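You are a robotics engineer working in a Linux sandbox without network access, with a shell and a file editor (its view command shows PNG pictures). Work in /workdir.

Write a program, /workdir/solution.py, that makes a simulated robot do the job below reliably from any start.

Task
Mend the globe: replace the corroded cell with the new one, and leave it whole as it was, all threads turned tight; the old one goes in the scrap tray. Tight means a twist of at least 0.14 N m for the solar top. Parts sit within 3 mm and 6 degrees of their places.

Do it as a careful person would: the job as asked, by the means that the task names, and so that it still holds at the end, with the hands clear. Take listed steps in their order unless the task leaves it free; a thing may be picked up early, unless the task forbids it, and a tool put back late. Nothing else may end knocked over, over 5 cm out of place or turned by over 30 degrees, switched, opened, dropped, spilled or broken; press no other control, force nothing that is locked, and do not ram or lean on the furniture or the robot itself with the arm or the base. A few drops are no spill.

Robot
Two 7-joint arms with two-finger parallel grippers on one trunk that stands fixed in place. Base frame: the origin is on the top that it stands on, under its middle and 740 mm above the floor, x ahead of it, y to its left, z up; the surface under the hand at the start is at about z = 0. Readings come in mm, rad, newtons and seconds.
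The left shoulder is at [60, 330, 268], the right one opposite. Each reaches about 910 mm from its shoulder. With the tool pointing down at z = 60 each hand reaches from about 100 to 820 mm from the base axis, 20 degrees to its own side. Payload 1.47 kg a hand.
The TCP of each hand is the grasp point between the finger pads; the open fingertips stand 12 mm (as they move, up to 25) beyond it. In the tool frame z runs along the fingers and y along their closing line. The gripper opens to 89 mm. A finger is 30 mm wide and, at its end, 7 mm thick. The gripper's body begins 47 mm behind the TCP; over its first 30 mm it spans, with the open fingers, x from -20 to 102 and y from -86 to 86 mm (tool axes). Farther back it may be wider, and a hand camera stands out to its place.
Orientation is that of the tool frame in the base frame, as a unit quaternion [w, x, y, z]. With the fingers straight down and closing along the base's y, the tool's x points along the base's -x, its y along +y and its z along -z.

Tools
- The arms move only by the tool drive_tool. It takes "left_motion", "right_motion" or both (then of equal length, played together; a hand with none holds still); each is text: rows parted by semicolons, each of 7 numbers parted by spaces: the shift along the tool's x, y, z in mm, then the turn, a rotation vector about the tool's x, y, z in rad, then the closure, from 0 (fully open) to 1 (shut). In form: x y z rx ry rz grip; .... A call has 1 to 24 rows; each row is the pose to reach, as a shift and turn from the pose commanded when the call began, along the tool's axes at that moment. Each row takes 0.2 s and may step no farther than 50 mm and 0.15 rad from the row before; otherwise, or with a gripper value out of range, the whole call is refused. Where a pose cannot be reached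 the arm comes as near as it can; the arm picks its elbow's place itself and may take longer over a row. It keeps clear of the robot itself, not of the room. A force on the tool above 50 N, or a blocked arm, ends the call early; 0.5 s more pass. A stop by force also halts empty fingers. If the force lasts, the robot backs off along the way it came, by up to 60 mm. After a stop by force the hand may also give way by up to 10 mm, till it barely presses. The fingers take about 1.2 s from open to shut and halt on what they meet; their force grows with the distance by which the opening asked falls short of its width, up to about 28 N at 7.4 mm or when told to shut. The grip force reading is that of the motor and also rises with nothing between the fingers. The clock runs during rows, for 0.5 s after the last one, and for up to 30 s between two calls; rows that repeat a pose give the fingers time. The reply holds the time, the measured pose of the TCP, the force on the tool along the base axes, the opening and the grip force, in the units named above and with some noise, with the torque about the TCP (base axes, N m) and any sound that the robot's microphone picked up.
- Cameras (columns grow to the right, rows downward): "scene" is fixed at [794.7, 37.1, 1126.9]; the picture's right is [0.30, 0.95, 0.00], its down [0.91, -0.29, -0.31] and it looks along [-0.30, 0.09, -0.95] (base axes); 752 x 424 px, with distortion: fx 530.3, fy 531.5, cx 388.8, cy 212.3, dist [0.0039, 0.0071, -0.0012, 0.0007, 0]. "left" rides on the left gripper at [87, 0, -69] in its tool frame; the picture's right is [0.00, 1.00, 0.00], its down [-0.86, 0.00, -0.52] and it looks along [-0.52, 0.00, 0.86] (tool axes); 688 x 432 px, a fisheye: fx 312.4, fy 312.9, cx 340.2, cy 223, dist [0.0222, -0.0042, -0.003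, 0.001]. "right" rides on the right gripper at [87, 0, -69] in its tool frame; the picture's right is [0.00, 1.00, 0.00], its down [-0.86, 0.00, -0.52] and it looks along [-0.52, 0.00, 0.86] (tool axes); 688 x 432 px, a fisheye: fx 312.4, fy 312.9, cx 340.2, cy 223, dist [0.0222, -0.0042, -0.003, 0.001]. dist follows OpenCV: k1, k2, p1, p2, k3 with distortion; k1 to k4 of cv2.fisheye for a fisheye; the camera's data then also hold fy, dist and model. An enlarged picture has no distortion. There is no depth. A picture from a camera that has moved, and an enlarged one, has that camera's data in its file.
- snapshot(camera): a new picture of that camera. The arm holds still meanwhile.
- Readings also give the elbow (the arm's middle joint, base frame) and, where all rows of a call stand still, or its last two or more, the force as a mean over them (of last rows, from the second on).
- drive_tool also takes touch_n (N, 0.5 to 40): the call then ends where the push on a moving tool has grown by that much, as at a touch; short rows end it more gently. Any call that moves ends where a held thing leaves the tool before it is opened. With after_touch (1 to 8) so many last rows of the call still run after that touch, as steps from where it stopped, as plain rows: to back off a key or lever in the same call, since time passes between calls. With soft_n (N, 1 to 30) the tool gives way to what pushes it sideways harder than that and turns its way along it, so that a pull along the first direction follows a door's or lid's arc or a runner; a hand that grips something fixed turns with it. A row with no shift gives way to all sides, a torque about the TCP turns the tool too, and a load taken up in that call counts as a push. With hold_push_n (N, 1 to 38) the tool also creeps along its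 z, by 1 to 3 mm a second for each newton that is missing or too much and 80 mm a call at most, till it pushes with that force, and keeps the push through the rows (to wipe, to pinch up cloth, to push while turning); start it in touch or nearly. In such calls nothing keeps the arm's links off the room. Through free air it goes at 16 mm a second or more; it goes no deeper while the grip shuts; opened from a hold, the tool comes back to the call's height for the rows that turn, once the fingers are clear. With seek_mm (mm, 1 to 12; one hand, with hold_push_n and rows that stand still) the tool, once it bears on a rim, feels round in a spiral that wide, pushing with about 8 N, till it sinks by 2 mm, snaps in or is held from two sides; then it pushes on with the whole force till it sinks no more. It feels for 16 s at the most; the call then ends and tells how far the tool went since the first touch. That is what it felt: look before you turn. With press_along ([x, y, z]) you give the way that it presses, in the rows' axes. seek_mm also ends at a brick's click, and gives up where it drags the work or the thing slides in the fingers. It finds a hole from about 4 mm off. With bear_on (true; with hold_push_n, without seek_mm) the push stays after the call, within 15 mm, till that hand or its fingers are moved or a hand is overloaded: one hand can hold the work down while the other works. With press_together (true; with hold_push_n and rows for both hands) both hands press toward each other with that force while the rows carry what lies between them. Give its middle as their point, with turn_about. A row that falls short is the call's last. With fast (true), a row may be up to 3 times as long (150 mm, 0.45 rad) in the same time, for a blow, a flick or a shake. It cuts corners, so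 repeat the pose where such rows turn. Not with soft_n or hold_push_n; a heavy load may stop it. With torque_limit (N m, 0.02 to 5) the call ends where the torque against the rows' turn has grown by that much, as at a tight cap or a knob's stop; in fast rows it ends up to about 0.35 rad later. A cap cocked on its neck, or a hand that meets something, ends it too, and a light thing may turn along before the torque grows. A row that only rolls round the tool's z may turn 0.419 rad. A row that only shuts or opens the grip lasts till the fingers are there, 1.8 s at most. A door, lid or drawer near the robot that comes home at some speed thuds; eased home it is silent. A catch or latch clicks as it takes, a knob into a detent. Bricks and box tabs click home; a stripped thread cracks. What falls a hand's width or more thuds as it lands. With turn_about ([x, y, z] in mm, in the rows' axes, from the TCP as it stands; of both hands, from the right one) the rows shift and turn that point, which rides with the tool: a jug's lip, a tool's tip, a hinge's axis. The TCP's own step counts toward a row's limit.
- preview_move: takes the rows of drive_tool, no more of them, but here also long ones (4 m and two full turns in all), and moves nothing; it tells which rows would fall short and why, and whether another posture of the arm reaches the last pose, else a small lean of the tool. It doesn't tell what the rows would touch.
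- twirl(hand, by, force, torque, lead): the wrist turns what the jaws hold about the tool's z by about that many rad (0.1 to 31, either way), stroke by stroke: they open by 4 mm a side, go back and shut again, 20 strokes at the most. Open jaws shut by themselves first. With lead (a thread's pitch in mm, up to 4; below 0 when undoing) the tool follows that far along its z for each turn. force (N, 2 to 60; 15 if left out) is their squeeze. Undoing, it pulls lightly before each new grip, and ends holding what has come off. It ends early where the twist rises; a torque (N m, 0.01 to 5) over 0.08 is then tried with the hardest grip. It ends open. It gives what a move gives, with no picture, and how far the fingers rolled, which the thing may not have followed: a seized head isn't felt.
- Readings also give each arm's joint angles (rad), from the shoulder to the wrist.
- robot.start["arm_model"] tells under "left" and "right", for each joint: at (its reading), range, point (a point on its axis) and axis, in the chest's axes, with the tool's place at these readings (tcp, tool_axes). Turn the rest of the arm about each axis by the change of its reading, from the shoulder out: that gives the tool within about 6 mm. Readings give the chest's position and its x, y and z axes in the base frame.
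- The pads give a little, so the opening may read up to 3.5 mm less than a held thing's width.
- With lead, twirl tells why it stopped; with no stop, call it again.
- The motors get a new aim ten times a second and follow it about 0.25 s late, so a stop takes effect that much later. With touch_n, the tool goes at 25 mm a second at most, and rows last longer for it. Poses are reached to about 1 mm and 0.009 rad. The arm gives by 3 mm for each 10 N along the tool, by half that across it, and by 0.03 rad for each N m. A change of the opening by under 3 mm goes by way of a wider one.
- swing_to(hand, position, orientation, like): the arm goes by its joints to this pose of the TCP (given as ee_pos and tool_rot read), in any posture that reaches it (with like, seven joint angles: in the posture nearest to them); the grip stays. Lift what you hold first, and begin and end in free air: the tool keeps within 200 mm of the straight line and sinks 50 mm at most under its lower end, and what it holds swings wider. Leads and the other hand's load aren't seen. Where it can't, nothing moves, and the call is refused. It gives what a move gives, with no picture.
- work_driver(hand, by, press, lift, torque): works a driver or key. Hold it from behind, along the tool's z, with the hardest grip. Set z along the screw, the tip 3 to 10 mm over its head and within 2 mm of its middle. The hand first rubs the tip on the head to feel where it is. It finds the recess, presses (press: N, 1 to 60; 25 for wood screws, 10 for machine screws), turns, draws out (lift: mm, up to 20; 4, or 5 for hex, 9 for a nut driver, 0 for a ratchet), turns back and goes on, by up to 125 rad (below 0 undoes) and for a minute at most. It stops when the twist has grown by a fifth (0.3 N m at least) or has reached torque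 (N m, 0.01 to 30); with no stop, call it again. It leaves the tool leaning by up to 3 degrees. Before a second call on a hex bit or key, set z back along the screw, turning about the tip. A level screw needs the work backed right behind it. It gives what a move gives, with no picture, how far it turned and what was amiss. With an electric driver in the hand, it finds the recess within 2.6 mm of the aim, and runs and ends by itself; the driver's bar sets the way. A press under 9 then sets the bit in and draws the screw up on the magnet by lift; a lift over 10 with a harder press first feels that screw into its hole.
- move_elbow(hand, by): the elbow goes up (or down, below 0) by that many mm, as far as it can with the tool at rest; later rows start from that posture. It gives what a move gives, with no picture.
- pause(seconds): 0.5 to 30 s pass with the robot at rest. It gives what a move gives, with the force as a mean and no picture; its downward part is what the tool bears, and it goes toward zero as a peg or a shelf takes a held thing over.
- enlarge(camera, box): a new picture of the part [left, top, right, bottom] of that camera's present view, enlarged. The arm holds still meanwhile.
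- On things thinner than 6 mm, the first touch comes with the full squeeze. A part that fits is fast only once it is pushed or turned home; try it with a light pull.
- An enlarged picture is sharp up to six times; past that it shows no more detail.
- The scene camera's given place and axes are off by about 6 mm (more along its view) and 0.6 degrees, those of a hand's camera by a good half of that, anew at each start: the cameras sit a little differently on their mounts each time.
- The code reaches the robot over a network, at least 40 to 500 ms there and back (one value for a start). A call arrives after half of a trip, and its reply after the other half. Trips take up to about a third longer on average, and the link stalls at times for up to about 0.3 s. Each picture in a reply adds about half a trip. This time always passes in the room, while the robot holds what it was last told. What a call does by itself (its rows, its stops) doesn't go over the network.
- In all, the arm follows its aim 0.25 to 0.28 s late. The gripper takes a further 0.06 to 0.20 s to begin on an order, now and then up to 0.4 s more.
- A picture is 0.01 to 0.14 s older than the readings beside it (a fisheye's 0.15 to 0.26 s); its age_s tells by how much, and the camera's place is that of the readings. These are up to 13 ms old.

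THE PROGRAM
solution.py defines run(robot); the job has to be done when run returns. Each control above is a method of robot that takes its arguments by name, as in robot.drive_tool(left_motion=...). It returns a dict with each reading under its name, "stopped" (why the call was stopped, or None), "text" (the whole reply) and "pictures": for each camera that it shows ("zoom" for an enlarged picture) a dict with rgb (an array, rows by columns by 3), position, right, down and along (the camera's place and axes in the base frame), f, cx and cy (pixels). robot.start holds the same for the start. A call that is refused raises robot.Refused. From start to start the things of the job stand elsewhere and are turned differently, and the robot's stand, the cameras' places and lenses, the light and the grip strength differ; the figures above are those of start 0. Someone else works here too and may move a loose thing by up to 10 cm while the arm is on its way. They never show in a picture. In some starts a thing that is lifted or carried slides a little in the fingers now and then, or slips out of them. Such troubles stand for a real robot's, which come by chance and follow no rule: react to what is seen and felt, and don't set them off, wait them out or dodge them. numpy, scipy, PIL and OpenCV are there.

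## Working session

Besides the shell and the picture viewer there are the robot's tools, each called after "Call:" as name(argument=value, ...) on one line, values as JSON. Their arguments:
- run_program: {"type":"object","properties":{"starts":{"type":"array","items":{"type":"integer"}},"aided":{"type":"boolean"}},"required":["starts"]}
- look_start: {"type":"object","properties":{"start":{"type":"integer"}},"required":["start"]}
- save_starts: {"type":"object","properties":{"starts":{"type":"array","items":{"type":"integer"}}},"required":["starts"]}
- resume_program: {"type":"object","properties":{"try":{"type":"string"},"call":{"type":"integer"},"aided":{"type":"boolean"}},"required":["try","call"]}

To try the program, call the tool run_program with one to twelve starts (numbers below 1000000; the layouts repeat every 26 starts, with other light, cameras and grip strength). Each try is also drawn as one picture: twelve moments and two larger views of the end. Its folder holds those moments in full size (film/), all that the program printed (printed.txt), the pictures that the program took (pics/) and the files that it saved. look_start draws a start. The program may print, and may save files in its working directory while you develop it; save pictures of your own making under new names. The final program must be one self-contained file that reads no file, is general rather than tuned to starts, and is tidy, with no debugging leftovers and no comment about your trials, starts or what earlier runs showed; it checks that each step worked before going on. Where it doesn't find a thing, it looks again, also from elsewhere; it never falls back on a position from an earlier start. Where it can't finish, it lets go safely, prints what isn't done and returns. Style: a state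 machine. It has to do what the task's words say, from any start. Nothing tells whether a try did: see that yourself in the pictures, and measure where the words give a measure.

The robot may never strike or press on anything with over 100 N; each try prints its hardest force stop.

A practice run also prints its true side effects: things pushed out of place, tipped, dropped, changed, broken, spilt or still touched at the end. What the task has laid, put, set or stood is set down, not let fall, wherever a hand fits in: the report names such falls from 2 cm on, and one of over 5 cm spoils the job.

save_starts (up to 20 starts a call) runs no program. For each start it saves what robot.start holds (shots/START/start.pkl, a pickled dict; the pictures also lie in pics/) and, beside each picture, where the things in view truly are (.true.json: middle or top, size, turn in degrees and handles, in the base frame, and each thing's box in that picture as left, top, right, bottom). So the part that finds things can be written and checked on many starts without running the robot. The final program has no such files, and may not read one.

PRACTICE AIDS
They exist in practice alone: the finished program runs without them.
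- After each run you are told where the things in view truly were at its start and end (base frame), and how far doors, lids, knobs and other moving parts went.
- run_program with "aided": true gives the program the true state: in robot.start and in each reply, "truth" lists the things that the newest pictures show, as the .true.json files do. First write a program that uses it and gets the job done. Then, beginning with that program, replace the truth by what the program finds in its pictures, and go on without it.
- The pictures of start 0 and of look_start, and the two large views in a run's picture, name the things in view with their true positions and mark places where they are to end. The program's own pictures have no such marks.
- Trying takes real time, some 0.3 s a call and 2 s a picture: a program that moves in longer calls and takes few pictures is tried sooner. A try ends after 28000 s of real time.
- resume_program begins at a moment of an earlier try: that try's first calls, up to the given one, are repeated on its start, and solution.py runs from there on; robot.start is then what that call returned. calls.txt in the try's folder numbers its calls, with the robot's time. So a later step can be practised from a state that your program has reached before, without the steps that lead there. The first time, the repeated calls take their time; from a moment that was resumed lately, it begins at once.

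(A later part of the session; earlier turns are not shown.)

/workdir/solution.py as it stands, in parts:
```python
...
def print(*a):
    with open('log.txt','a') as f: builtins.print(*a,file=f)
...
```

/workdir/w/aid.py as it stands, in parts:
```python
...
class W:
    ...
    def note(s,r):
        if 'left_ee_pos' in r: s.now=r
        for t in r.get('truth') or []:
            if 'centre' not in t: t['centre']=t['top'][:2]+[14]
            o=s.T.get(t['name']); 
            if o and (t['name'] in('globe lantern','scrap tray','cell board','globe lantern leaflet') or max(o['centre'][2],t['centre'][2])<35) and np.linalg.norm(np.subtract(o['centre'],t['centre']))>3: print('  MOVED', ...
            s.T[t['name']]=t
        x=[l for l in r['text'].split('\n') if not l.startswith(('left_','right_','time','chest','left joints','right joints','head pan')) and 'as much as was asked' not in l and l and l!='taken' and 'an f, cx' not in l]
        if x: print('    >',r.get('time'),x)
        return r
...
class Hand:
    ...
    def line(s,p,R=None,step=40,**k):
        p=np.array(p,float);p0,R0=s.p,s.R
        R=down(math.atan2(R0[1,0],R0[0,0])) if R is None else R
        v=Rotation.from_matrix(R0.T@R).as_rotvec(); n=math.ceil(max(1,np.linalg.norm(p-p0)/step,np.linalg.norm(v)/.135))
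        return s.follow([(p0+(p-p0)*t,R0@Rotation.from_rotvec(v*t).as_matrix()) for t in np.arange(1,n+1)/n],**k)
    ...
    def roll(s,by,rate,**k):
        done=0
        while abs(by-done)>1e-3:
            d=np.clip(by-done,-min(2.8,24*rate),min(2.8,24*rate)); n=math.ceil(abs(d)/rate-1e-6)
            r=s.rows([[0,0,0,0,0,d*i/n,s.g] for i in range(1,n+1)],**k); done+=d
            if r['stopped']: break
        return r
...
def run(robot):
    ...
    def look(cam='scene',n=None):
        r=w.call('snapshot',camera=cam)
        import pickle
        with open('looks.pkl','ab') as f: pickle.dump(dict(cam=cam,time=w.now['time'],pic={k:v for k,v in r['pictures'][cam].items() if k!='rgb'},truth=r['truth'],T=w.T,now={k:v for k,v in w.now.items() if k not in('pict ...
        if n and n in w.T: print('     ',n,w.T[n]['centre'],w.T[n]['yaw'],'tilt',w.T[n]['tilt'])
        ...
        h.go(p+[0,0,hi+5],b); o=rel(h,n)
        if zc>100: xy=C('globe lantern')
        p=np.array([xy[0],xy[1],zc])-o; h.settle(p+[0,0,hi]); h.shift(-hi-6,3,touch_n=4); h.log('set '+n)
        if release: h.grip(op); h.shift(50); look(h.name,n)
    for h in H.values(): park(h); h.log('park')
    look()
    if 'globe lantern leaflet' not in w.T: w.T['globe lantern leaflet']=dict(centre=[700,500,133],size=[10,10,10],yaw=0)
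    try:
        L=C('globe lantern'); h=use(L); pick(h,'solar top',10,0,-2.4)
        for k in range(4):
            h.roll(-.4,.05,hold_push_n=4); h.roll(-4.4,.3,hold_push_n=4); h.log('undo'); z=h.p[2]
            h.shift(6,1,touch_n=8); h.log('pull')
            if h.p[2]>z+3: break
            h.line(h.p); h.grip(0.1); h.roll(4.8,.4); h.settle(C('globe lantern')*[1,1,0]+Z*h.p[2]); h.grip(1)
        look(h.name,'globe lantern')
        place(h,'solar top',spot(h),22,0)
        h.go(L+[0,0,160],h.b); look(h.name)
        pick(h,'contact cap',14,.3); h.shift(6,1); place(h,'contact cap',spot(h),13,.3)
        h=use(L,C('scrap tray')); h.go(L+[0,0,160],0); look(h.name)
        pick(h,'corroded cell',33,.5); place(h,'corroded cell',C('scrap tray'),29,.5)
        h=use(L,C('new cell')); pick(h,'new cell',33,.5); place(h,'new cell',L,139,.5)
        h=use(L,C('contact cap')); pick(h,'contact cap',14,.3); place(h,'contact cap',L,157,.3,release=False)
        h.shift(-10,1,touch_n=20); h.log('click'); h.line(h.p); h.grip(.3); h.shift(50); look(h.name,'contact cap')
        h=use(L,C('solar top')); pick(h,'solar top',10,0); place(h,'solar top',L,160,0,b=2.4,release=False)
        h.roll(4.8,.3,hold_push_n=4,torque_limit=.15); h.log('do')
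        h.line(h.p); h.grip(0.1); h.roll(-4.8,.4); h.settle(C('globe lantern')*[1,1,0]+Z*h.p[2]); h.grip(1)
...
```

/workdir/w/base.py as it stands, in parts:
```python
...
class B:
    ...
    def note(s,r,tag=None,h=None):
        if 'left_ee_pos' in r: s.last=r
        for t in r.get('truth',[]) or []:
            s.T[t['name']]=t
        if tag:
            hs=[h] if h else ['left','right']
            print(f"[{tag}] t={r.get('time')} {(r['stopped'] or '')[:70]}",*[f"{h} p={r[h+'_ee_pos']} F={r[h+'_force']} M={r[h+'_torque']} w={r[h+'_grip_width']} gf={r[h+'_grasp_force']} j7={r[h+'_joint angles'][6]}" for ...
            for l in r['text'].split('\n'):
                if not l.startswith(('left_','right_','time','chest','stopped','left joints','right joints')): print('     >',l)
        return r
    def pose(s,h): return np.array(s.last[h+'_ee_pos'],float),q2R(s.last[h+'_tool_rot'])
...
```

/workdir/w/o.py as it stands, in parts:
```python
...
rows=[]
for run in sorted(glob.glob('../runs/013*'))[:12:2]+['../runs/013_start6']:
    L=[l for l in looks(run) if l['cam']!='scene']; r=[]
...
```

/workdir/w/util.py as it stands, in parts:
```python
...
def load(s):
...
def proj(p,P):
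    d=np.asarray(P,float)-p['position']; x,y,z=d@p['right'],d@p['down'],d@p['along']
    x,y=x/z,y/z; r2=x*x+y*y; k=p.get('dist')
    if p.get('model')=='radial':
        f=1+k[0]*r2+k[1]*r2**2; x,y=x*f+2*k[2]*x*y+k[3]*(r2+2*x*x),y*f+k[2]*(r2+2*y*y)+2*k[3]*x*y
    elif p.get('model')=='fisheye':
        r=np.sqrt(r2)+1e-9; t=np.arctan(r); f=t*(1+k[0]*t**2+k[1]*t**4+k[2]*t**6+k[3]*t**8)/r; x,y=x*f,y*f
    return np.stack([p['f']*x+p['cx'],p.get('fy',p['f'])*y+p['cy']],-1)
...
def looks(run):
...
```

View /tmp/m1.png

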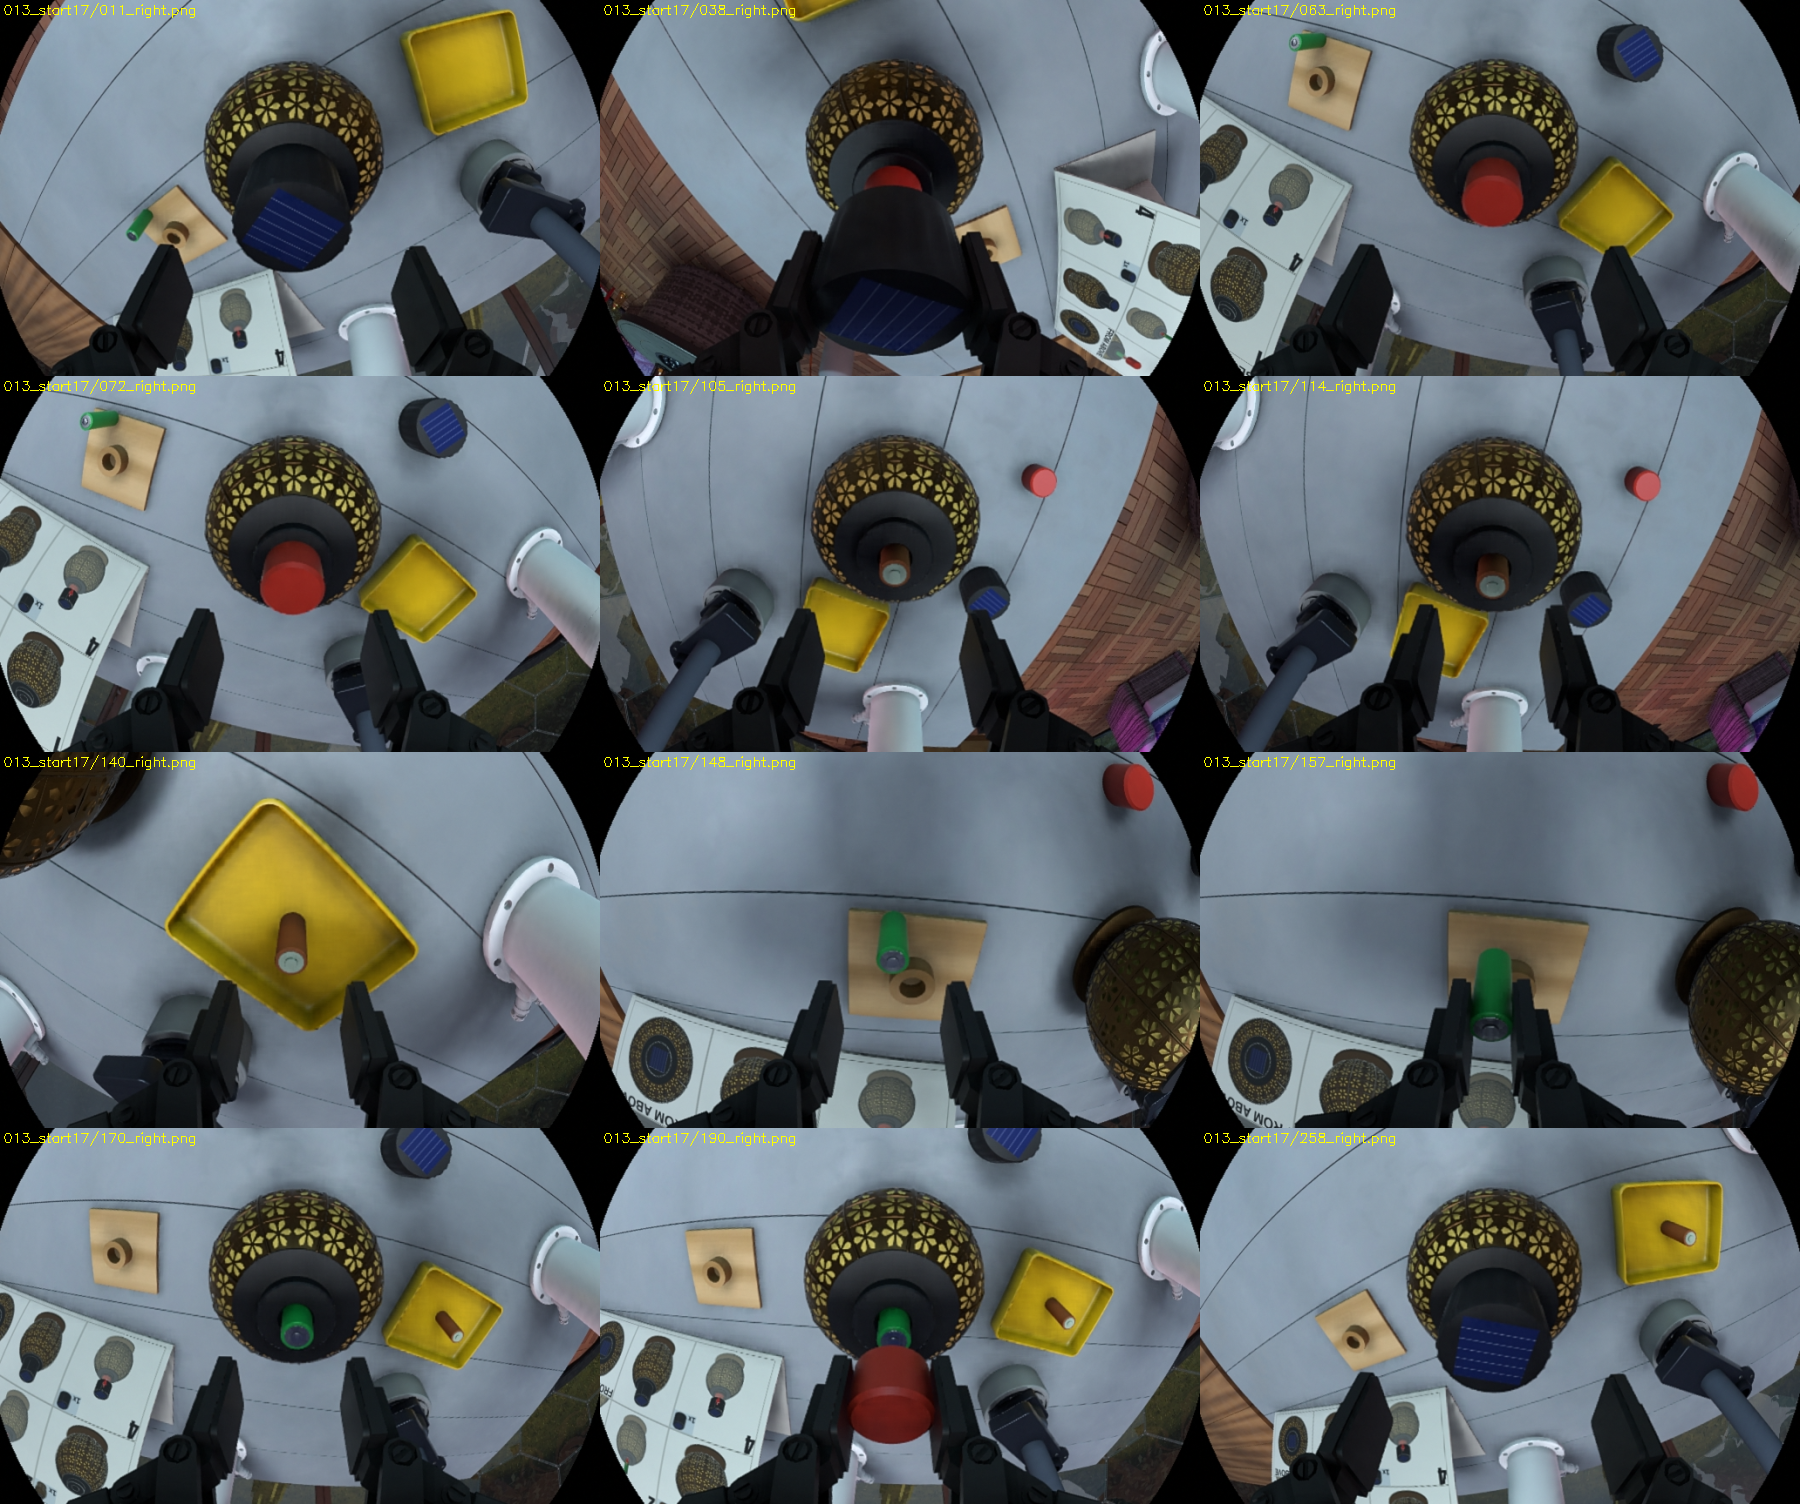

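```bash
cd /workdir && cat > w/stats.py <<'E'
import sys; sys.path.insert(0,'w')
from util import *
np.set_printoptions(precision=2,suppress=True,linewidth=200)
def norm(rgb):
    f=cv2.GaussianBlur(rgb.astype(np.float32),(0,0),.7); px=f[::4,::4].reshape(-1,3)
    g=np.median(px[(px.min(1)>.62*px.max(1))&(px.max(1)>50)],0); return f/g,g
A=np.linspace(0,6.28,24); ring=np.c_[np.cos(A),np.sin(A),0*A]
D={}
for run in sorted(glob.glob('runs/013*')):
  for l in looks(run):
    p=l['pic']; I,g=norm(p['rgb']); hsv=cv2.cvtColor(I,cv2.COLOR_RGB2HSV); D.setdefault('grey',[]).append([*(g/g.mean()),g.mean()])
    if l['cam']=='scene' or l['now'][l['cam']+'_grip_width']<40: continue
    tcp=np.array(l['now'][l['cam']+'_ee_pos'])
    for t in l['truth']:
        n=t['name']; c=np.array(t.get('centre',t.get('top')),float)
        if np.linalg.norm((c-tcp)[:2])>150 or tcp[2]-c[2]<50: continue
        if n=='contact cap': P=np.r_[c+ring*12+[0,0,12],c+ring*12-[0,0,10]]
        elif 'cell' in n and 'board' not in n: P=np.r_[c+ring*5+[0,0,14],c+ring*5+[0,0,8]]
        elif n=='solar top': P=c+ring*13+[0,0,22]
        elif n=='scrap tray': P=c+ring*40
        elif n=='cell board': P=c+ring*40-[0,0,4]
        else: continue
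        if n!='solar top' and 'solar top' in l['T'] and np.linalg.norm(np.subtract(l['T']['solar top']['centre'],c))<30: continue
        if 'cell' in n and 'contact cap' in l['T'] and np.linalg.norm(np.subtract(l['T']['contact cap']['centre'],c))<30: continue
        m=np.zeros(I.shape[:2],np.uint8); cv2.fillConvexPoly(m,cv2.convexHull(proj(p,P).astype(np.int32)),1)
        if m.sum()<20: continue
        x=hsv[m>0]; x[:,0]=(x[:,0]+60)%360-60
        D.setdefault(n,[]).append(np.percentile(x,[20,50,80],axis=0).T.ravel())
for n,v in D.items():
    print(n,len(v)); print(np.percentile(v,[0,5,50,95,100],axis=0))
E
python w/stats.py
```

```text
grey 403
[[  0.87   0.97   0.98  73.59]
 [  0.89   0.98   1.03  95.99]
 [  0.94   0.99   1.07 120.95]
 [  0.98   1.01   1.11 152.79]
 [  1.03   1.02   1.12 172.75]]
solar top 55
[[-22.3   -7.06  30.67   0.04   0.07   0.14   0.07   0.13   0.14]
 [  4.31 196.87 202.97   0.09   0.23   0.35   0.08   0.21   0.39]
 [228.6  229.24 230.11   0.58   0.7    0.72   0.45   0.46   0.52]
 [230.06 230.97 231.99   0.63   0.79   0.82   1.03   1.14   1.25]
 [230.22 231.73 235.92   0.64   0.8    0.83   1.13   1.32   1.44]]
contact cap 82
[[-37.64 -20.44  -1.94   0.03   0.05   0.11   0.12   0.13   0.15]
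 [-22.03 -11.39   2.49   0.07   0.12   0.17   0.13   0.15   0.16]
 [  3.84   4.35   4.74   0.7    0.8    0.82   0.98   1.08   1.11]
 [  5.23  14.09 152.9    0.8    0.84   0.85   1.18   1.31   1.34]
 [190.4  212.57 246.6    0.81   0.86   0.86   1.32   1.63   1.94]]
corroded cell 36
[[16.51 19.57 24.22  0.13  0.15  0.16  0.34  0.46  0.58]
 [17.28 20.91 37.79  0.13  0.15  0.2   0.35  0.58  0.66]
 [20.74 25.51 79.49  0.15  0.59  0.73  0.57  0.72  0.87]
 [48.37 79.32 88.68  0.26  0.71  0.85  0.85  1.    1.08]
 [54.11 83.28 89.83  0.51  0.78  0.89  0.96  1.08  1.12]]
scrap tray 24
[[39.48 40.6  41.3   0.72  0.75  0.79  0.84  1.12  1.31]
 [39.49 40.68 41.46  0.72  0.76  0.79  0.84  1.13  1.33]
 [41.08 42.32 42.96  0.77  0.81  0.85  0.97  1.28  1.53]
 [43.27 43.9  44.41  0.83  0.86  0.93  1.11  1.38  1.68]
 [43.39 44.03 44.49  0.83  0.87  0.93  1.12  1.38  1.69]]
new cell 53
[[-28.4  -16.16 120.69   0.04   0.09   0.11   0.04   0.08   0.17]
 [ -0.82  54.96 131.9    0.04   0.12   0.27   0.12   0.15   0.31]
 [129.18 132.67 137.04   0.14   0.44   0.66   0.56   0.69   0.8 ]
 [151.   169.88 249.28   0.61   0.78   0.89   1.14   1.58   2.08]
 [227.89 230.17 258.18   0.66   0.82   0.91   1.63   1.9    2.16]]
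cell board 9
[[ 29.38  30.31  31.07   0.04   0.41   0.46   0.18   0.36   0.75]
 [ 29.46  30.47  31.2    0.12   0.41   0.48   0.24   0.46   0.78]
 [ 30.87  31.59  43.16   0.46   0.5    0.56   0.61   0.86   1.07]
 [ 31.19  37.06 177.38   0.47   0.52   0.66   0.96   1.16   1.28]
 [ 31.2   40.21 204.36   0.47   0.53   0.7    0.96   1.2    1.34]]
```

```bash
cd /workdir && python - <<'E'
import sys; sys.path.insert(0,'w')
from util import *
np.set_printoptions(precision=1,suppress=True,linewidth=200)
S=set(); F=[]
for s in range(40):
    d,T=load(s)
    am=d['arm_model']
    S.add((tuple(np.round(d['chest position'],-1)),d['pictures']['scene'].get('model'),d['pictures']['left'].get('model'),round(d['pictures']['left']['f']),d['pictures']['left']['rgb'].shape,len(d['pictures']['scene'].get('dist',[]))))
    if s==0: print(am['right']); print(am['left']); print([k for k in d])
    if 'globe lantern leaflet' in T and s%26 in (0,1,3,4,5,9,10,20,25,12,13,14):
        t=T['globe lantern leaflet']; y=np.radians(t['yaw']); u=np.array([np.cos(y),np.sin(y),0]); v=np.array([-np.sin(y),np.cos(y),0])
        U,Fr=np.meshgrid(np.arange(-240,240,.5),np.arange(1.1,-.1,-1/594))
        P=t['c']*[1,1,0]+U[...,None]*u+(-96+134*Fr[...,None])*v+Fr[...,None]*[0,0,265]
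        p=d['pictures']['scene']; uv=proj(p,P).astype(np.float32); F.append(cv2.remap(p['rgb'],uv[...,0],uv[...,1],cv2.INTER_LINEAR))
print(S)
m=np.median(F,0).astype(np.uint8)[:,:,::-1].copy()
for uu in range(-200,201,50): cv2.putText(m,str(uu),(int((uu+240)*2)-10,15),0,.45,(0,0,255)); cv2.line(m,(int((uu+240)*2),18),(int((uu+240)*2),40),(0,0,255))
for f in range(0,11): cv2.putText(m,str(f/10),(0,int((1.1-f/10)*594)+4),0,.45,(0,0,255)); cv2.line(m,(28,int((1.1-f/10)*594)),(50,int((1.1-f/10)*594)),(0,0,255))
cv2.imwrite('/tmp/m1.png',m)
E
```

```text
{'at': [0.64472, -0.02723, 0.10472, 1.49575, 0.00279, 1.67307, -2.39197], 'range': [[-3.05433, 3.05433], [-2.02458, 2.05949], [-3.05433, 3.05433], [-0.05236, 3.15905], [-3.05433, 3.05433], [-1.65806, 3.10669], [-3.05433, 3.05433]], 'point': [[60.0, -330.0, 0.0], [60.0, -330.0, 0.0], [53.6, -334.8, 292.9], [92.0, -299.1, 294.4], [335.5, -72.1, 406.4], [335.5, -72.1, 406.4], [391.1, -20.3, 309.4]], 'axis': [[0.0, 0.0, 1.0], [-0.601, 0.7992, 0.0], [-0.0218, -0.0164, 0.9996], [-0.6812, 0.7321, -0.0028], [0.7281, 0.6778, 0.102], [-0.6814, 0.7319, -0.0001], [0.0, -0.0001, -1.0]], 'slides': [False, False, False, False, False, False, False], 'tcp': [391.1, -20.4, 159.6], 'tool_axes': [[-1.0, -0.0001, 0.0], [-0.0001, 1.0, -0.0001], [0.0, -0.0001, -1.0]]}
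{'at': [1.23657, -0.90495, -0.69045, 2.26282, -0.52657, 1.6434, -2.4185], 'range': [[-3.05433, 3.05433], [-2.02458, 2.05949], [-3.05433, 3.05433], [-0.05236, 3.15905], [-3.05433, 3.05433], [-1.65806, 3.10669], [-3.05433, 3.05433]], 'point': [[60.0, 330.0, 0.0], [60.0, 330.0, 0.0], [-15.6, 547.7, 181.0], [24.2, 535.0, 212.9], [302.5, 341.5, 304.6], [302.5, 341.5, 304.6], [359.6, 291.3, 207.6]], 'axis': [[0.0, 0.0, -1.0], [0.9447, 0.328, 0.0], [0.258, -0.7429, -0.6177], [0.5993, 0.6245, -0.5008], [-0.7481, 0.6596, -0.0726], [0.6613, 0.7501, 0.0004], [-0.0003, -0.0003, 1.0]], 'slides': [False, False, False, False, False, False, False], 'tcp': [359.6, 291.3, 57.8], 'tool_axes': [[-1.0, -0.0005, -0.0003], [-0.0005, 1.0, 0.0003], [0.0003, 0.0003, -1.0]]}
['stopped', 'text', 'time', 'left_ee_pos', 'left_tool_rot', 'left_force', 'left_torque', 'left_grip_width', 'left_grasp_force', 'left_joint angles', 'left_elbow', 'right_ee_pos', 'right_tool_rot', 'right_force', 'right_torque', 'right_grip_width', 'right_grasp_force', 'right_joint angles', 'right_elbow', 'chest position', 'chest axes', 'pictures', 'arm_model']
{((np.float64(0.0), np.float64(0.0), np.float64(270.0)), 'radial', 'fisheye', 312, (432, 688, 3), 5)}
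```

View /tmp/m1.png

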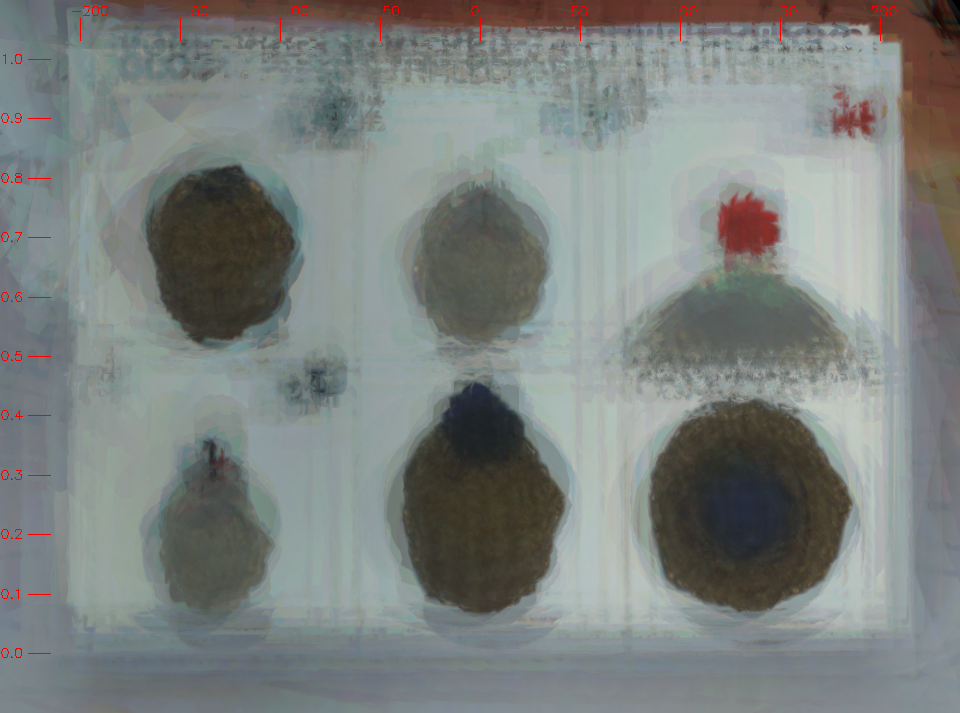

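```bash
cd /workdir && mkdir -p src && cat > src/a_vision.py <<'E'
"""Mend the solar globe: take out the corroded cell, put in the new one and close it tight again.

Lengths are in mm and angles in rad; places are in the robot's base frame.
"""
import math
from collections import Counter, namedtuple
from functools import cached_property
from itertools import product

import cv2
import numpy as np
from scipy.optimize import least_squares
from scipy.spatial.transform import Rotation

UP = np.array([0.0, 0.0, 1.0])

# A round part of the globe. seat: the height of its lower end when it is in place;
# hold: how far above that end the hand takes it; closure: the grip that passes over it.
Part = namedtuple("Part", "name colour radius length seat hold closure")
TOP = Part("solar top", "blue", 29.0, 44.0, 134.0, 28.0, 0.0)
CAP = Part("contact cap", "red", 17.0, 26.0, 144.0, 27.0, 0.3)
OLD_CELL = Part("corroded cell", "brown", 9.0, 50.0, 114.0, 57.0, 0.5)
NEW_CELL = Part("new cell", "green", 9.0, 50.0, 114.0, 57.0, 0.5)

# An oblong thing that lies on the table.
Box = namedtuple("Box", "name colour length width height floor")
TRAY = Box("scrap tray", "yellow", 140.0, 110.0, 28.0, 4.0)
BOARD = Box("cell board", "wood", 100.0, 100.0, 8.0, 8.0)

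PANEL_SIDE = 39.0
GLOBE_RADIUS = 71.0
GLOBE_MIDDLE = 75.0
NECK_HEIGHT = 144.0

# The leaflet is a tent. Its front face leans back from its foot to its ridge and shows round
# pictures, each given as (across, up the face, radius, brightness).
LEAFLET_HALF_WIDTH = 210.0
LEAFLET_DEPTH = 192.0
LEAFLET_RIDGE = np.array([134.0, 265.0])
LEAFLET_PICTURES = ((-130, 200, 38, 0.2), (0, 195, 33, 0.55), (135, 214, 15, 0.2), (135, 160, 28, 0.5),
                    (-135, 53, 28, 0.55), (-2, 72, 42, 0.2), (133, 73, 50, 0.2))

# Hue from and to in degrees, and least saturation, once the table is made a neutral grey.
COLOURS = {"red": (-14, 11, 0.38), "brown": (12, 27, 0.5), "wood": (25, 37, 0.33), "yellow": (36, 55, 0.62),
           "green": (105, 165, 0.3), "blue": (210, 250, 0.42), "floor": (-10, 38, 0.3)}


class Trouble(Exception):
    """A step did not come out as it should."""


# ---------------------------------------------------------------------------- geometry

def norm(vectors):
    return np.linalg.norm(vectors, axis=-1)


def wrap(angle):
    return (angle + math.pi) % (2 * math.pi) - math.pi


def level(angle):
    """The level unit vector with this bearing."""
    return np.stack([np.cos(angle), np.sin(angle), np.zeros_like(angle)], axis=-1)


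def bearing(vector):
    return math.atan2(vector[1], vector[0])


def at_height(point, height):
    return np.array([point[0], point[1], height], float)


def turned(vector):
    return Rotation.from_rotvec(vector).as_matrix()


def in_frame(points, pose):
    """The points' coordinates along and across a thing whose pose is (x, y, yaw)."""
    offset = points - at_height(pose, 0)
    return offset @ level(pose[2]), offset @ level(pose[2] + math.pi / 2)


COMPASS = level(np.linspace(0, 2 * math.pi, 36, endpoint=False))


def rings(foot, axis, profile):
    """Points of circles round an axis, one circle for each (radius, distance from the foot)."""
    across = np.cross(axis, UP if abs(axis[2]) < 0.7 else [1.0, 0.0, 0.0])
    across /= norm(across)
    circle = COMPASS[:, :2] @ np.array([across, np.cross(axis, across)])
    return np.concatenate([foot + radius * circle + distance * axis for radius, distance in profile])


def oblong(middle, yaw, length, width):
    """Points round a level rectangle."""
    steps = np.array([(a, b) for a, b in product((-0.5, 0, 0.5), repeat=2) if a or b])
    return middle + (steps * [length, width]) @ level(np.array([yaw, yaw + math.pi / 2]))


def body(part, foot, axis, hidden=0.0):
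    """Points that span a part, but for a hidden length at its foot."""
    chamfer = 2.0 if part is CAP else 0.5
    return rings(foot, axis, [(part.radius, hidden), (part.radius, part.length - chamfer),
                              (part.radius - chamfer, part.length)])


def standing(part, foot, yaw, hidden=0.0):
    """Points that span the coloured surface of an upright part."""
    if part is TOP:
        return oblong(foot + part.length * UP, yaw, PANEL_SIDE, PANEL_SIDE)
    return body(part, foot, UP, hidden)


# ---------------------------------------------------------------------------- pictures

class View:
    """A picture with its camera's geometry. The mount is the camera's error in place and aim."""

    def __init__(self, picture, mount=np.zeros(6)):
        self.picture = picture
        self.focal = np.array([picture["f"], picture.get("fy", picture["f"])])
        self.middle = np.array([picture["cx"], picture["cy"]])
        self.fisheye = picture.get("model") == "fisheye"
        self.distortion = np.r_[picture.get("dist", []), np.zeros(5)]
        self.remount(mount)

    def remount(self, mount):
        axes = np.array([self.picture[axis] for axis in ("right", "down", "along")], float)
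        self.origin = self.picture["position"] + mount[:3] @ axes
        self.axes = turned(mount[3:]) @ axes

    def distort(self, flat):
        k = self.distortion
        square = (flat ** 2).sum(axis=-1, keepdims=True)
        if self.fisheye:
            return flat * (1 + square * (k[0] + square * (k[1] + square * (k[2] + square * k[3]))))
        skew = np.array([k[3], k[2]])
        radial = 1 + square * (k[0] + square * (k[1] + square * k[4]))
        return flat * (radial + 2 * (flat @ skew)[..., None]) + square * skew

    def project(self, points):
        local = (points - self.origin) @ self.axes.T
        aside, depth = norm(local[..., :2]) + 1e-9, local[..., 2]
        scale = np.arctan2(aside, depth) / aside if self.fisheye else 1 / np.maximum(depth, 1.0)
        return self.distort(local[..., :2] * scale[..., None]) * self.focal + self.middle

    def rays(self, pixels):
        seen = (np.asarray(pixels, float) - self.middle) / self.focal
        flat = seen.copy()
        for _ in range(8):
            flat += seen - self.distort(flat)
        aside = norm(flat)[..., None] + 1e-9
        angle = aside if self.fisheye else np.arctan(aside)
        return np.concatenate([flat / aside * np.sin(angle), np.cos(angle)], axis=-1) @ self.axes

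    def on_plane(self, pixels, height):
        rays = self.rays(pixels)
        return self.origin + rays * (height - self.origin[2]) / np.minimum(rays[..., 2:], -1e-3)

    def scale(self, point):
        """Pixels to the mm at a point."""
        depth = norm(point - self.origin) if self.fisheye else (point - self.origin) @ self.axes[2]
        return self.focal[0] / max(depth, 1.0)

    @cached_property
    def image(self):
        """The picture, balanced so that the table's grey is (1, 1, 1)."""
        image = cv2.GaussianBlur(self.picture["rgb"].astype(np.float32), (0, 0), 0.7)
        pixels = image[::4, ::4].reshape(-1, 3)
        greys = pixels[(pixels.min(axis=1) > 0.62 * pixels.max(axis=1)) & (pixels.max(axis=1) > 45)]
        return image / (np.median(greys, axis=0) if len(greys) else np.float32(120))

    @cached_property
    def hsv(self):
        return cv2.split(cv2.cvtColor(self.image, cv2.COLOR_RGB2HSV))

    @cached_property
    def paleness(self):
        """About 1 on the table and on white paper, and low on anything dark or strongly coloured."""
        return self.image.min(axis=2)

    @cached_property
    def lit(self):
        """Where the lens shows anything."""
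        rows, columns = np.indices(self.picture["rgb"].shape[:2])
        aside = np.hypot(columns - self.middle[0], rows - self.middle[1])
        return aside < (1.06 * self.focal[0] if self.fisheye else np.inf)

    def mask(self, colour):
        hue, saturation, value = self.hsv
        if colour == "black":
            return (value < 0.36) & self.lit
        first, last, least = COLOURS[colour]
        return ((hue - first) % 360 <= last - first) & (saturation > least) & (saturation * value > 0.07)

    def sample(self, layer, points):
        """A layer's values where these points show, and NaN for points outside the picture."""
        pixels = np.rint(np.clip(self.project(points), -1, layer.shape[::-1])).astype(int) + 1
        padded = np.pad(np.where(self.lit, layer, np.nan), 1, constant_values=np.nan)
        return padded[pixels[..., 1], pixels[..., 0]]

    def patches(self, colour):
        """The convex outlines of the patches of a colour that stand out from their surroundings."""
        mask = self.mask(colour).astype(np.uint8)
        square = np.ones((5, 5), np.uint8)
        if colour == "black":
            sharp = joined = cv2.morphologyEx(mask, cv2.MORPH_OPEN, square)
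        else:
            chroma = self.hsv[1] * self.hsv[2] * mask
            sharp = mask & (chroma > 0.5 * cv2.dilate(chroma, square))
            joined = cv2.morphologyEx(mask, cv2.MORPH_CLOSE, square)
        backdrop = self.mask("floor") if colour in ("red", "brown", "wood") else mask
        count, labels, stats, _ = cv2.connectedComponentsWithStats(joined)
        outlines = []
        for label in range(1, count):
            left, top, width, height, area = stats[label]
            if area < 15:
                continue
            corner = np.maximum([left - 6, top - 6], 0)
            window = np.s_[corner[1]:top + height + 6, corner[0]:left + width + 6]
            patch = (labels[window] == label).astype(np.uint8)
            halo = cv2.dilate(patch, square, iterations=3) > cv2.dilate(patch, square)
            if (patch & sharp[window]).sum() > 8 and halo.any() and backdrop[window][halo].mean() < 0.62:
                outlines.append(cv2.convexHull(cv2.findNonZero(patch & sharp[window]))[:, 0] + corner * 1.0)
        return outlines


# ---------------------------------------------------------------------------- fitting shapes

def extents(pixels):
    return (pixels @ COMPASS[:, :2].T).max(axis=0)


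def centre_of(outline):
    return (outline.min(axis=0) + outline.max(axis=0)) / 2


def fit_outline(sightings, shape, guess, slack):
    """Fit a convex shape to (view, outline) pairs; return its parameters and the misfit in pixels.

    shape(parameters) gives points that span it; slack is how far each parameter may stray.
    """
    guess = np.array(guess, float)
    seen = [extents(outline) + 0.3 for _, outline in sightings]

    def gaps(parameters):
        points = shape(parameters)
        return np.concatenate([extents(view.project(points)) - wanted
                               for (view, _), wanted in zip(sightings, seen)])

    def residuals(parameters):
        return np.r_[gaps(parameters), (parameters - guess) / slack]

    best = least_squares(residuals, guess, loss="soft_l1", max_nfev=25).x
    best = least_squares(residuals, best, loss="cauchy", max_nfev=15).x
    return best, np.abs(gaps(best)).mean()


def outline_yaw(view, outline, height):
    """The bearing of the long side of an outline, taken as lying at this height."""
    _, sides, angle = cv2.minAreaRect(view.on_plane(outline, height)[:, :2].astype(np.float32))
    return math.radians(angle if sides[0] > sides[1] else angle + 90)


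def globe_edge(view, axis, reach):
    """Pixels on the globe's outline, looked for within reach pixels of where it should be."""
    middle = at_height(axis, GLOBE_MIDDLE)
    sight = view.origin - middle
    back = GLOBE_RADIUS ** 2 / norm(sight)
    rim = [(math.sqrt(GLOBE_RADIUS ** 2 - back ** 2), back)]
    expected = view.project(rings(middle, sight / norm(sight), rim))
    expected = np.concatenate([expected, (expected + np.roll(expected, 1, axis=0)) / 2])
    outward = expected - view.project(middle)
    outward /= norm(outward)[:, None]
    steps = np.arange(-reach - 4, reach + 4.1, 0.5)
    pixels = (expected[:, None] + steps[:, None] * outward[:, None]).astype(np.float32)
    shade = cv2.remap(view.paleness, pixels[..., 0], pixels[..., 1], cv2.INTER_LINEAR)
    edge = []
    for line, profile in zip(pixels, shade):
        inside, outside = profile[:-12], profile[12:]
        at = np.argmax(np.minimum(outside, 0.8) - 2 * inside + profile[8:-4] - profile[4:-8])
        if outside[at] > 0.45 and inside[at] < 0.5 * outside[at]:
            rising = np.maximum.accumulate(profile[at:at + 13])
            index = np.interp((inside[at] + outside[at]) / 2, rising, np.arange(13)) / 12
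            edge.append(line[at] + index * (line[at + 12] - line[at]))
    return np.reshape(edge, (-1, 2))


def globe_gaps(view, edge, axis):
    """How many pixels these edge pixels lie outside the outline of a globe on this axis."""
    sight = at_height(axis, GLOBE_MIDDLE) - view.origin
    angles = np.arccos(np.clip(view.rays(edge) @ sight / norm(sight), -1, 1))
    return (angles - math.asin(min(GLOBE_RADIUS / norm(sight), 1))) * view.focal[0]


def fit_globe(view, guess):
    """The globe's axis and its edge pixels in a view from near by, or None if it isn't there."""
    axis = np.array(guess[:2], float)
    for reach in (30, 10, 4):
        edge = globe_edge(view, axis, reach)
        if len(edge) < 15:
            return None
        axis = least_squares(lambda xy: globe_gaps(view, edge, xy), axis, loss="cauchy", f_scale=reach / 6).x
    edge = edge[np.abs(globe_gaps(view, edge, axis)) < 2.5]
    return (at_height(axis, 0), edge) if len(edge) >= 20 else None


def fit_mount(views, edges, axis):
    """The error of a hand camera's mount that makes all its views of the globe agree."""
    slack = np.array([3.0, 3.0, 3.0, 0.006, 0.006, 0.006])

    def residuals(parameters):
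        for view in views:
            view.remount(parameters[3:] * slack)
        gaps = [globe_gaps(view, edge, parameters[:2]) - parameters[2] for view, edge in zip(views, edges)]
        return np.r_[np.concatenate(gaps), parameters[2:]]

    best = least_squares(residuals, np.r_[axis[:2], np.zeros(7)], loss="soft_l1", f_scale=0.7).x
    return best[3:] * slack


def leaflet_match(views, poses, across, up):
    """How well each leaflet pose (x, y of the middle of its foot, yaw) explains the views."""
    across, up = (grid.ravel() for grid in np.meshgrid(across, up))
    pattern = np.ones(len(up))
    for x, y, radius, brightness in LEAFLET_PICTURES:
        pattern[np.hypot(across - x, up - y) < radius] = brightness
    pattern = (pattern - pattern.mean()) / pattern.std()
    back, rise = np.outer(LEAFLET_RIDGE / norm(LEAFLET_RIDGE), up)[..., None]
    foot, along, behind = poses * [1, 1, 0], level(poses[:, 2]), level(poses[:, 2] + math.pi / 2)
    points = foot[:, None] + across[:, None] * along[:, None] + back * behind[:, None] + rise * UP
    facing = LEAFLET_RIDGE[0] * UP - LEAFLET_RIDGE[1] * behind
    match = np.zeros(len(poses))
    for view in views:
        front = ((view.origin - foot) * facing).sum(axis=1) > 0.15 * norm(view.origin - foot) * norm(facing)
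        front &= np.isfinite(view.sample(view.paleness, points[:, len(up) // 2]))
        shade = np.nan_to_num(np.minimum(view.sample(view.paleness, points[front]), 1.0), nan=0.8)
        match[front] += np.maximum((shade @ pattern) / len(up) / (shade.std(axis=1) + 0.05), 0) ** 3
    return match


def find_leaflet(views):
    """The leaflet's pose, or None if it isn't seen."""
    places = list(product(range(-200, 1100, 28), range(-800, 800, 28)))
    coarse = np.arange(-200, 201, 33.3), (70, 200)
    fine = np.arange(-190, 191, 20), np.arange(20, 260, 25)
    leads = []
    for yaw in np.arange(0, 2 * math.pi, 0.2):
        poses = np.c_[places, np.full(len(places), yaw)]
        leads += list(poses[np.argsort(leaflet_match(views, poses, *coarse))[-4:]])
    poses, steps = np.array(leads), np.array(list(product((-1, 0, 1), repeat=3))) * [14, 14, 0.1]
    for keep, size in ((24, 1), (6, 1), (3, 0.5), (2, 0.3), (1, 0.2)):
        poses = poses[np.argsort(leaflet_match(views, poses, *fine))[-keep:]]
        poses = (poses[:, None] + size * steps).reshape(-1, 3)
    match = leaflet_match(views, poses, *fine)
    return poses[np.argmax(match)] if match.max() > 0.12 else None
E
cat > w/t_leaf.py <<'E'
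import sys,time; sys.path.insert(0,'w'); sys.path.insert(0,'src')
from util import *
import a_vision as V
np.set_printoptions(precision=2,suppress=True,linewidth=200)
for s in range(int(sys.argv[1]),int(sys.argv[2])):
    d,T=load(s); vs=[V.View(d['pictures'][c]) for c in('scene','left','right')]
    t0=time.time(); p=V.find_leaflet(vs); t=T.get('globe lantern leaflet')
    fine = np.arange(-190, 191, 20), np.arange(20, 260, 25)
    m=[round(V.leaflet_match([v],p[None],*fine)[0],2) for v in vs] if p is not None else None
    if t and p is not None:
        y=np.radians(t['yaw']); f=t['c'][:2]-96*V.level(y+np.pi/2)[:2]; print(s,p[:2]-f,round(V.wrap(p[2]-y),2),np.array(m),round(time.time()-t0,1))
    else: print(s,'truth',t and t['c'],p,np.array(m))
E
python w/t_leaf.py 0 40
```

```text
0 [-4.06 -9.51] -0.0 [0.07 0.29 0.22] 1.9
1 [-2.29 -8.16] -0.02 [0.04 0.25 0.18] 1.7
2 [ 2.41 -4.72] 0.0 [0.3  0.32 0.21] 1.2
3 [-3.68 -9.32] -0.01 [0.19 0.36 0.  ] 1.1
4 [-8.21 -8.19] -0.0 [0.36 0.35 0.  ] 1.4
5 [-2.06  3.69] -0.0 [0.45 0.2  0.07] 1.6
6 [-10.43   3.25] -0.01 [0.25 0.   0.37] 1.7
7 [-7.06 12.55] -0.03 [0.21 0.2  0.32] 1.7
8 [-2.17  5.37] -0.01 [0.13 0.12 0.42] 1.4
9 [-8.   -6.46] -0.0 [0.31 0.34 0.  ] 1.2
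10 [ -6.85 -16.9 ] -0.01 [0.41 0.16 0.  ] 1.1
11 truth None [547.6  415.2    0.54] [0.35 0.3  0.14]
12 [-3.84  6.06] 0.01 [0.19 0.29 0.12] 1.2
13 [-0.34  5.44] -0.02 [0.34 0.19 0.19] 1.3
14 [-0.01  4.07] -0.01 [0.43 0.15 0.22] 1.4
15 [-8.63  8.7 ] -0.02 [0.17 0.04 0.35] 1.2
16 truth None [836.   65.2  -0.1] [0.19 0.22 0.  ]
17 [ -6.5  -10.55] -0.01 [0.1  0.38 0.  ] 1.2
18 truth None [560.2 472.6   0.9] [0.41 0.   0.03]
19 [-8.64 -9.66] -0.01 [0.35 0.21 0.33] 1.3
20 [9.55 8.1 ] -0.01 [0.34 0.1  0.  ] 1.2
21 truth None [805.2  44.2  -0.1] [0.39 0.19 0.04]
22 truth None [850.    37.2    0.19] [0.43 0.   0.  ]
23 [  7.21 -17.32] -0.01 [0.37 0.   0.  ] 1.1
24 truth None [788.4   62.4    0.13] [0.44 0.   0.  ]
25 [-3.98 -7.15] 0.0 [0.07 0.42 0.  ] 1.1
26 [-11.06 -12.31] 0.02 [0.28 0.32 0.  ] 1.1
27 [-2.29 -5.36] -0.02 [0.38 0.24 0.16] 1.1
28 [-8.79 -7.52] -0.01 [0.21 0.27 0.  ] 1.1
29 [ -6.48 -10.72] -0.03 [0.31 0.34 0.  ] 1.2
30 [  2.99 -10.99] 0.02 [0.21 0.3  0.19] 1.1
31 [-10.46 -10.31] -0.01 [0.23 0.26 0.2 ] 1.1
32 [-2.03  0.45] -0.02 [0.22 0.25 0.37] 1.2
33 [-1.46  8.35] 0.0 [0.2  0.06 0.38] 1.2
34 [-4.97  6.37] -0.01 [0.07 0.24 0.38] 1.1
35 [-5.2  13.14] -0.02 [0.42 0.16 0.03] 1.1
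36 [-4.05  2.7 ] -0.01 [0.37 0.16 0.  ] 1.1
37 truth None [550.4  415.2    0.53] [0.4  0.31 0.  ]
38 [ 0.36 10.26] -0.01 [0.38 0.16 0.  ] 1.1
39 [-4.54 -5.76] 0.01 [0.07 0.34 0.  ] 1.2
```

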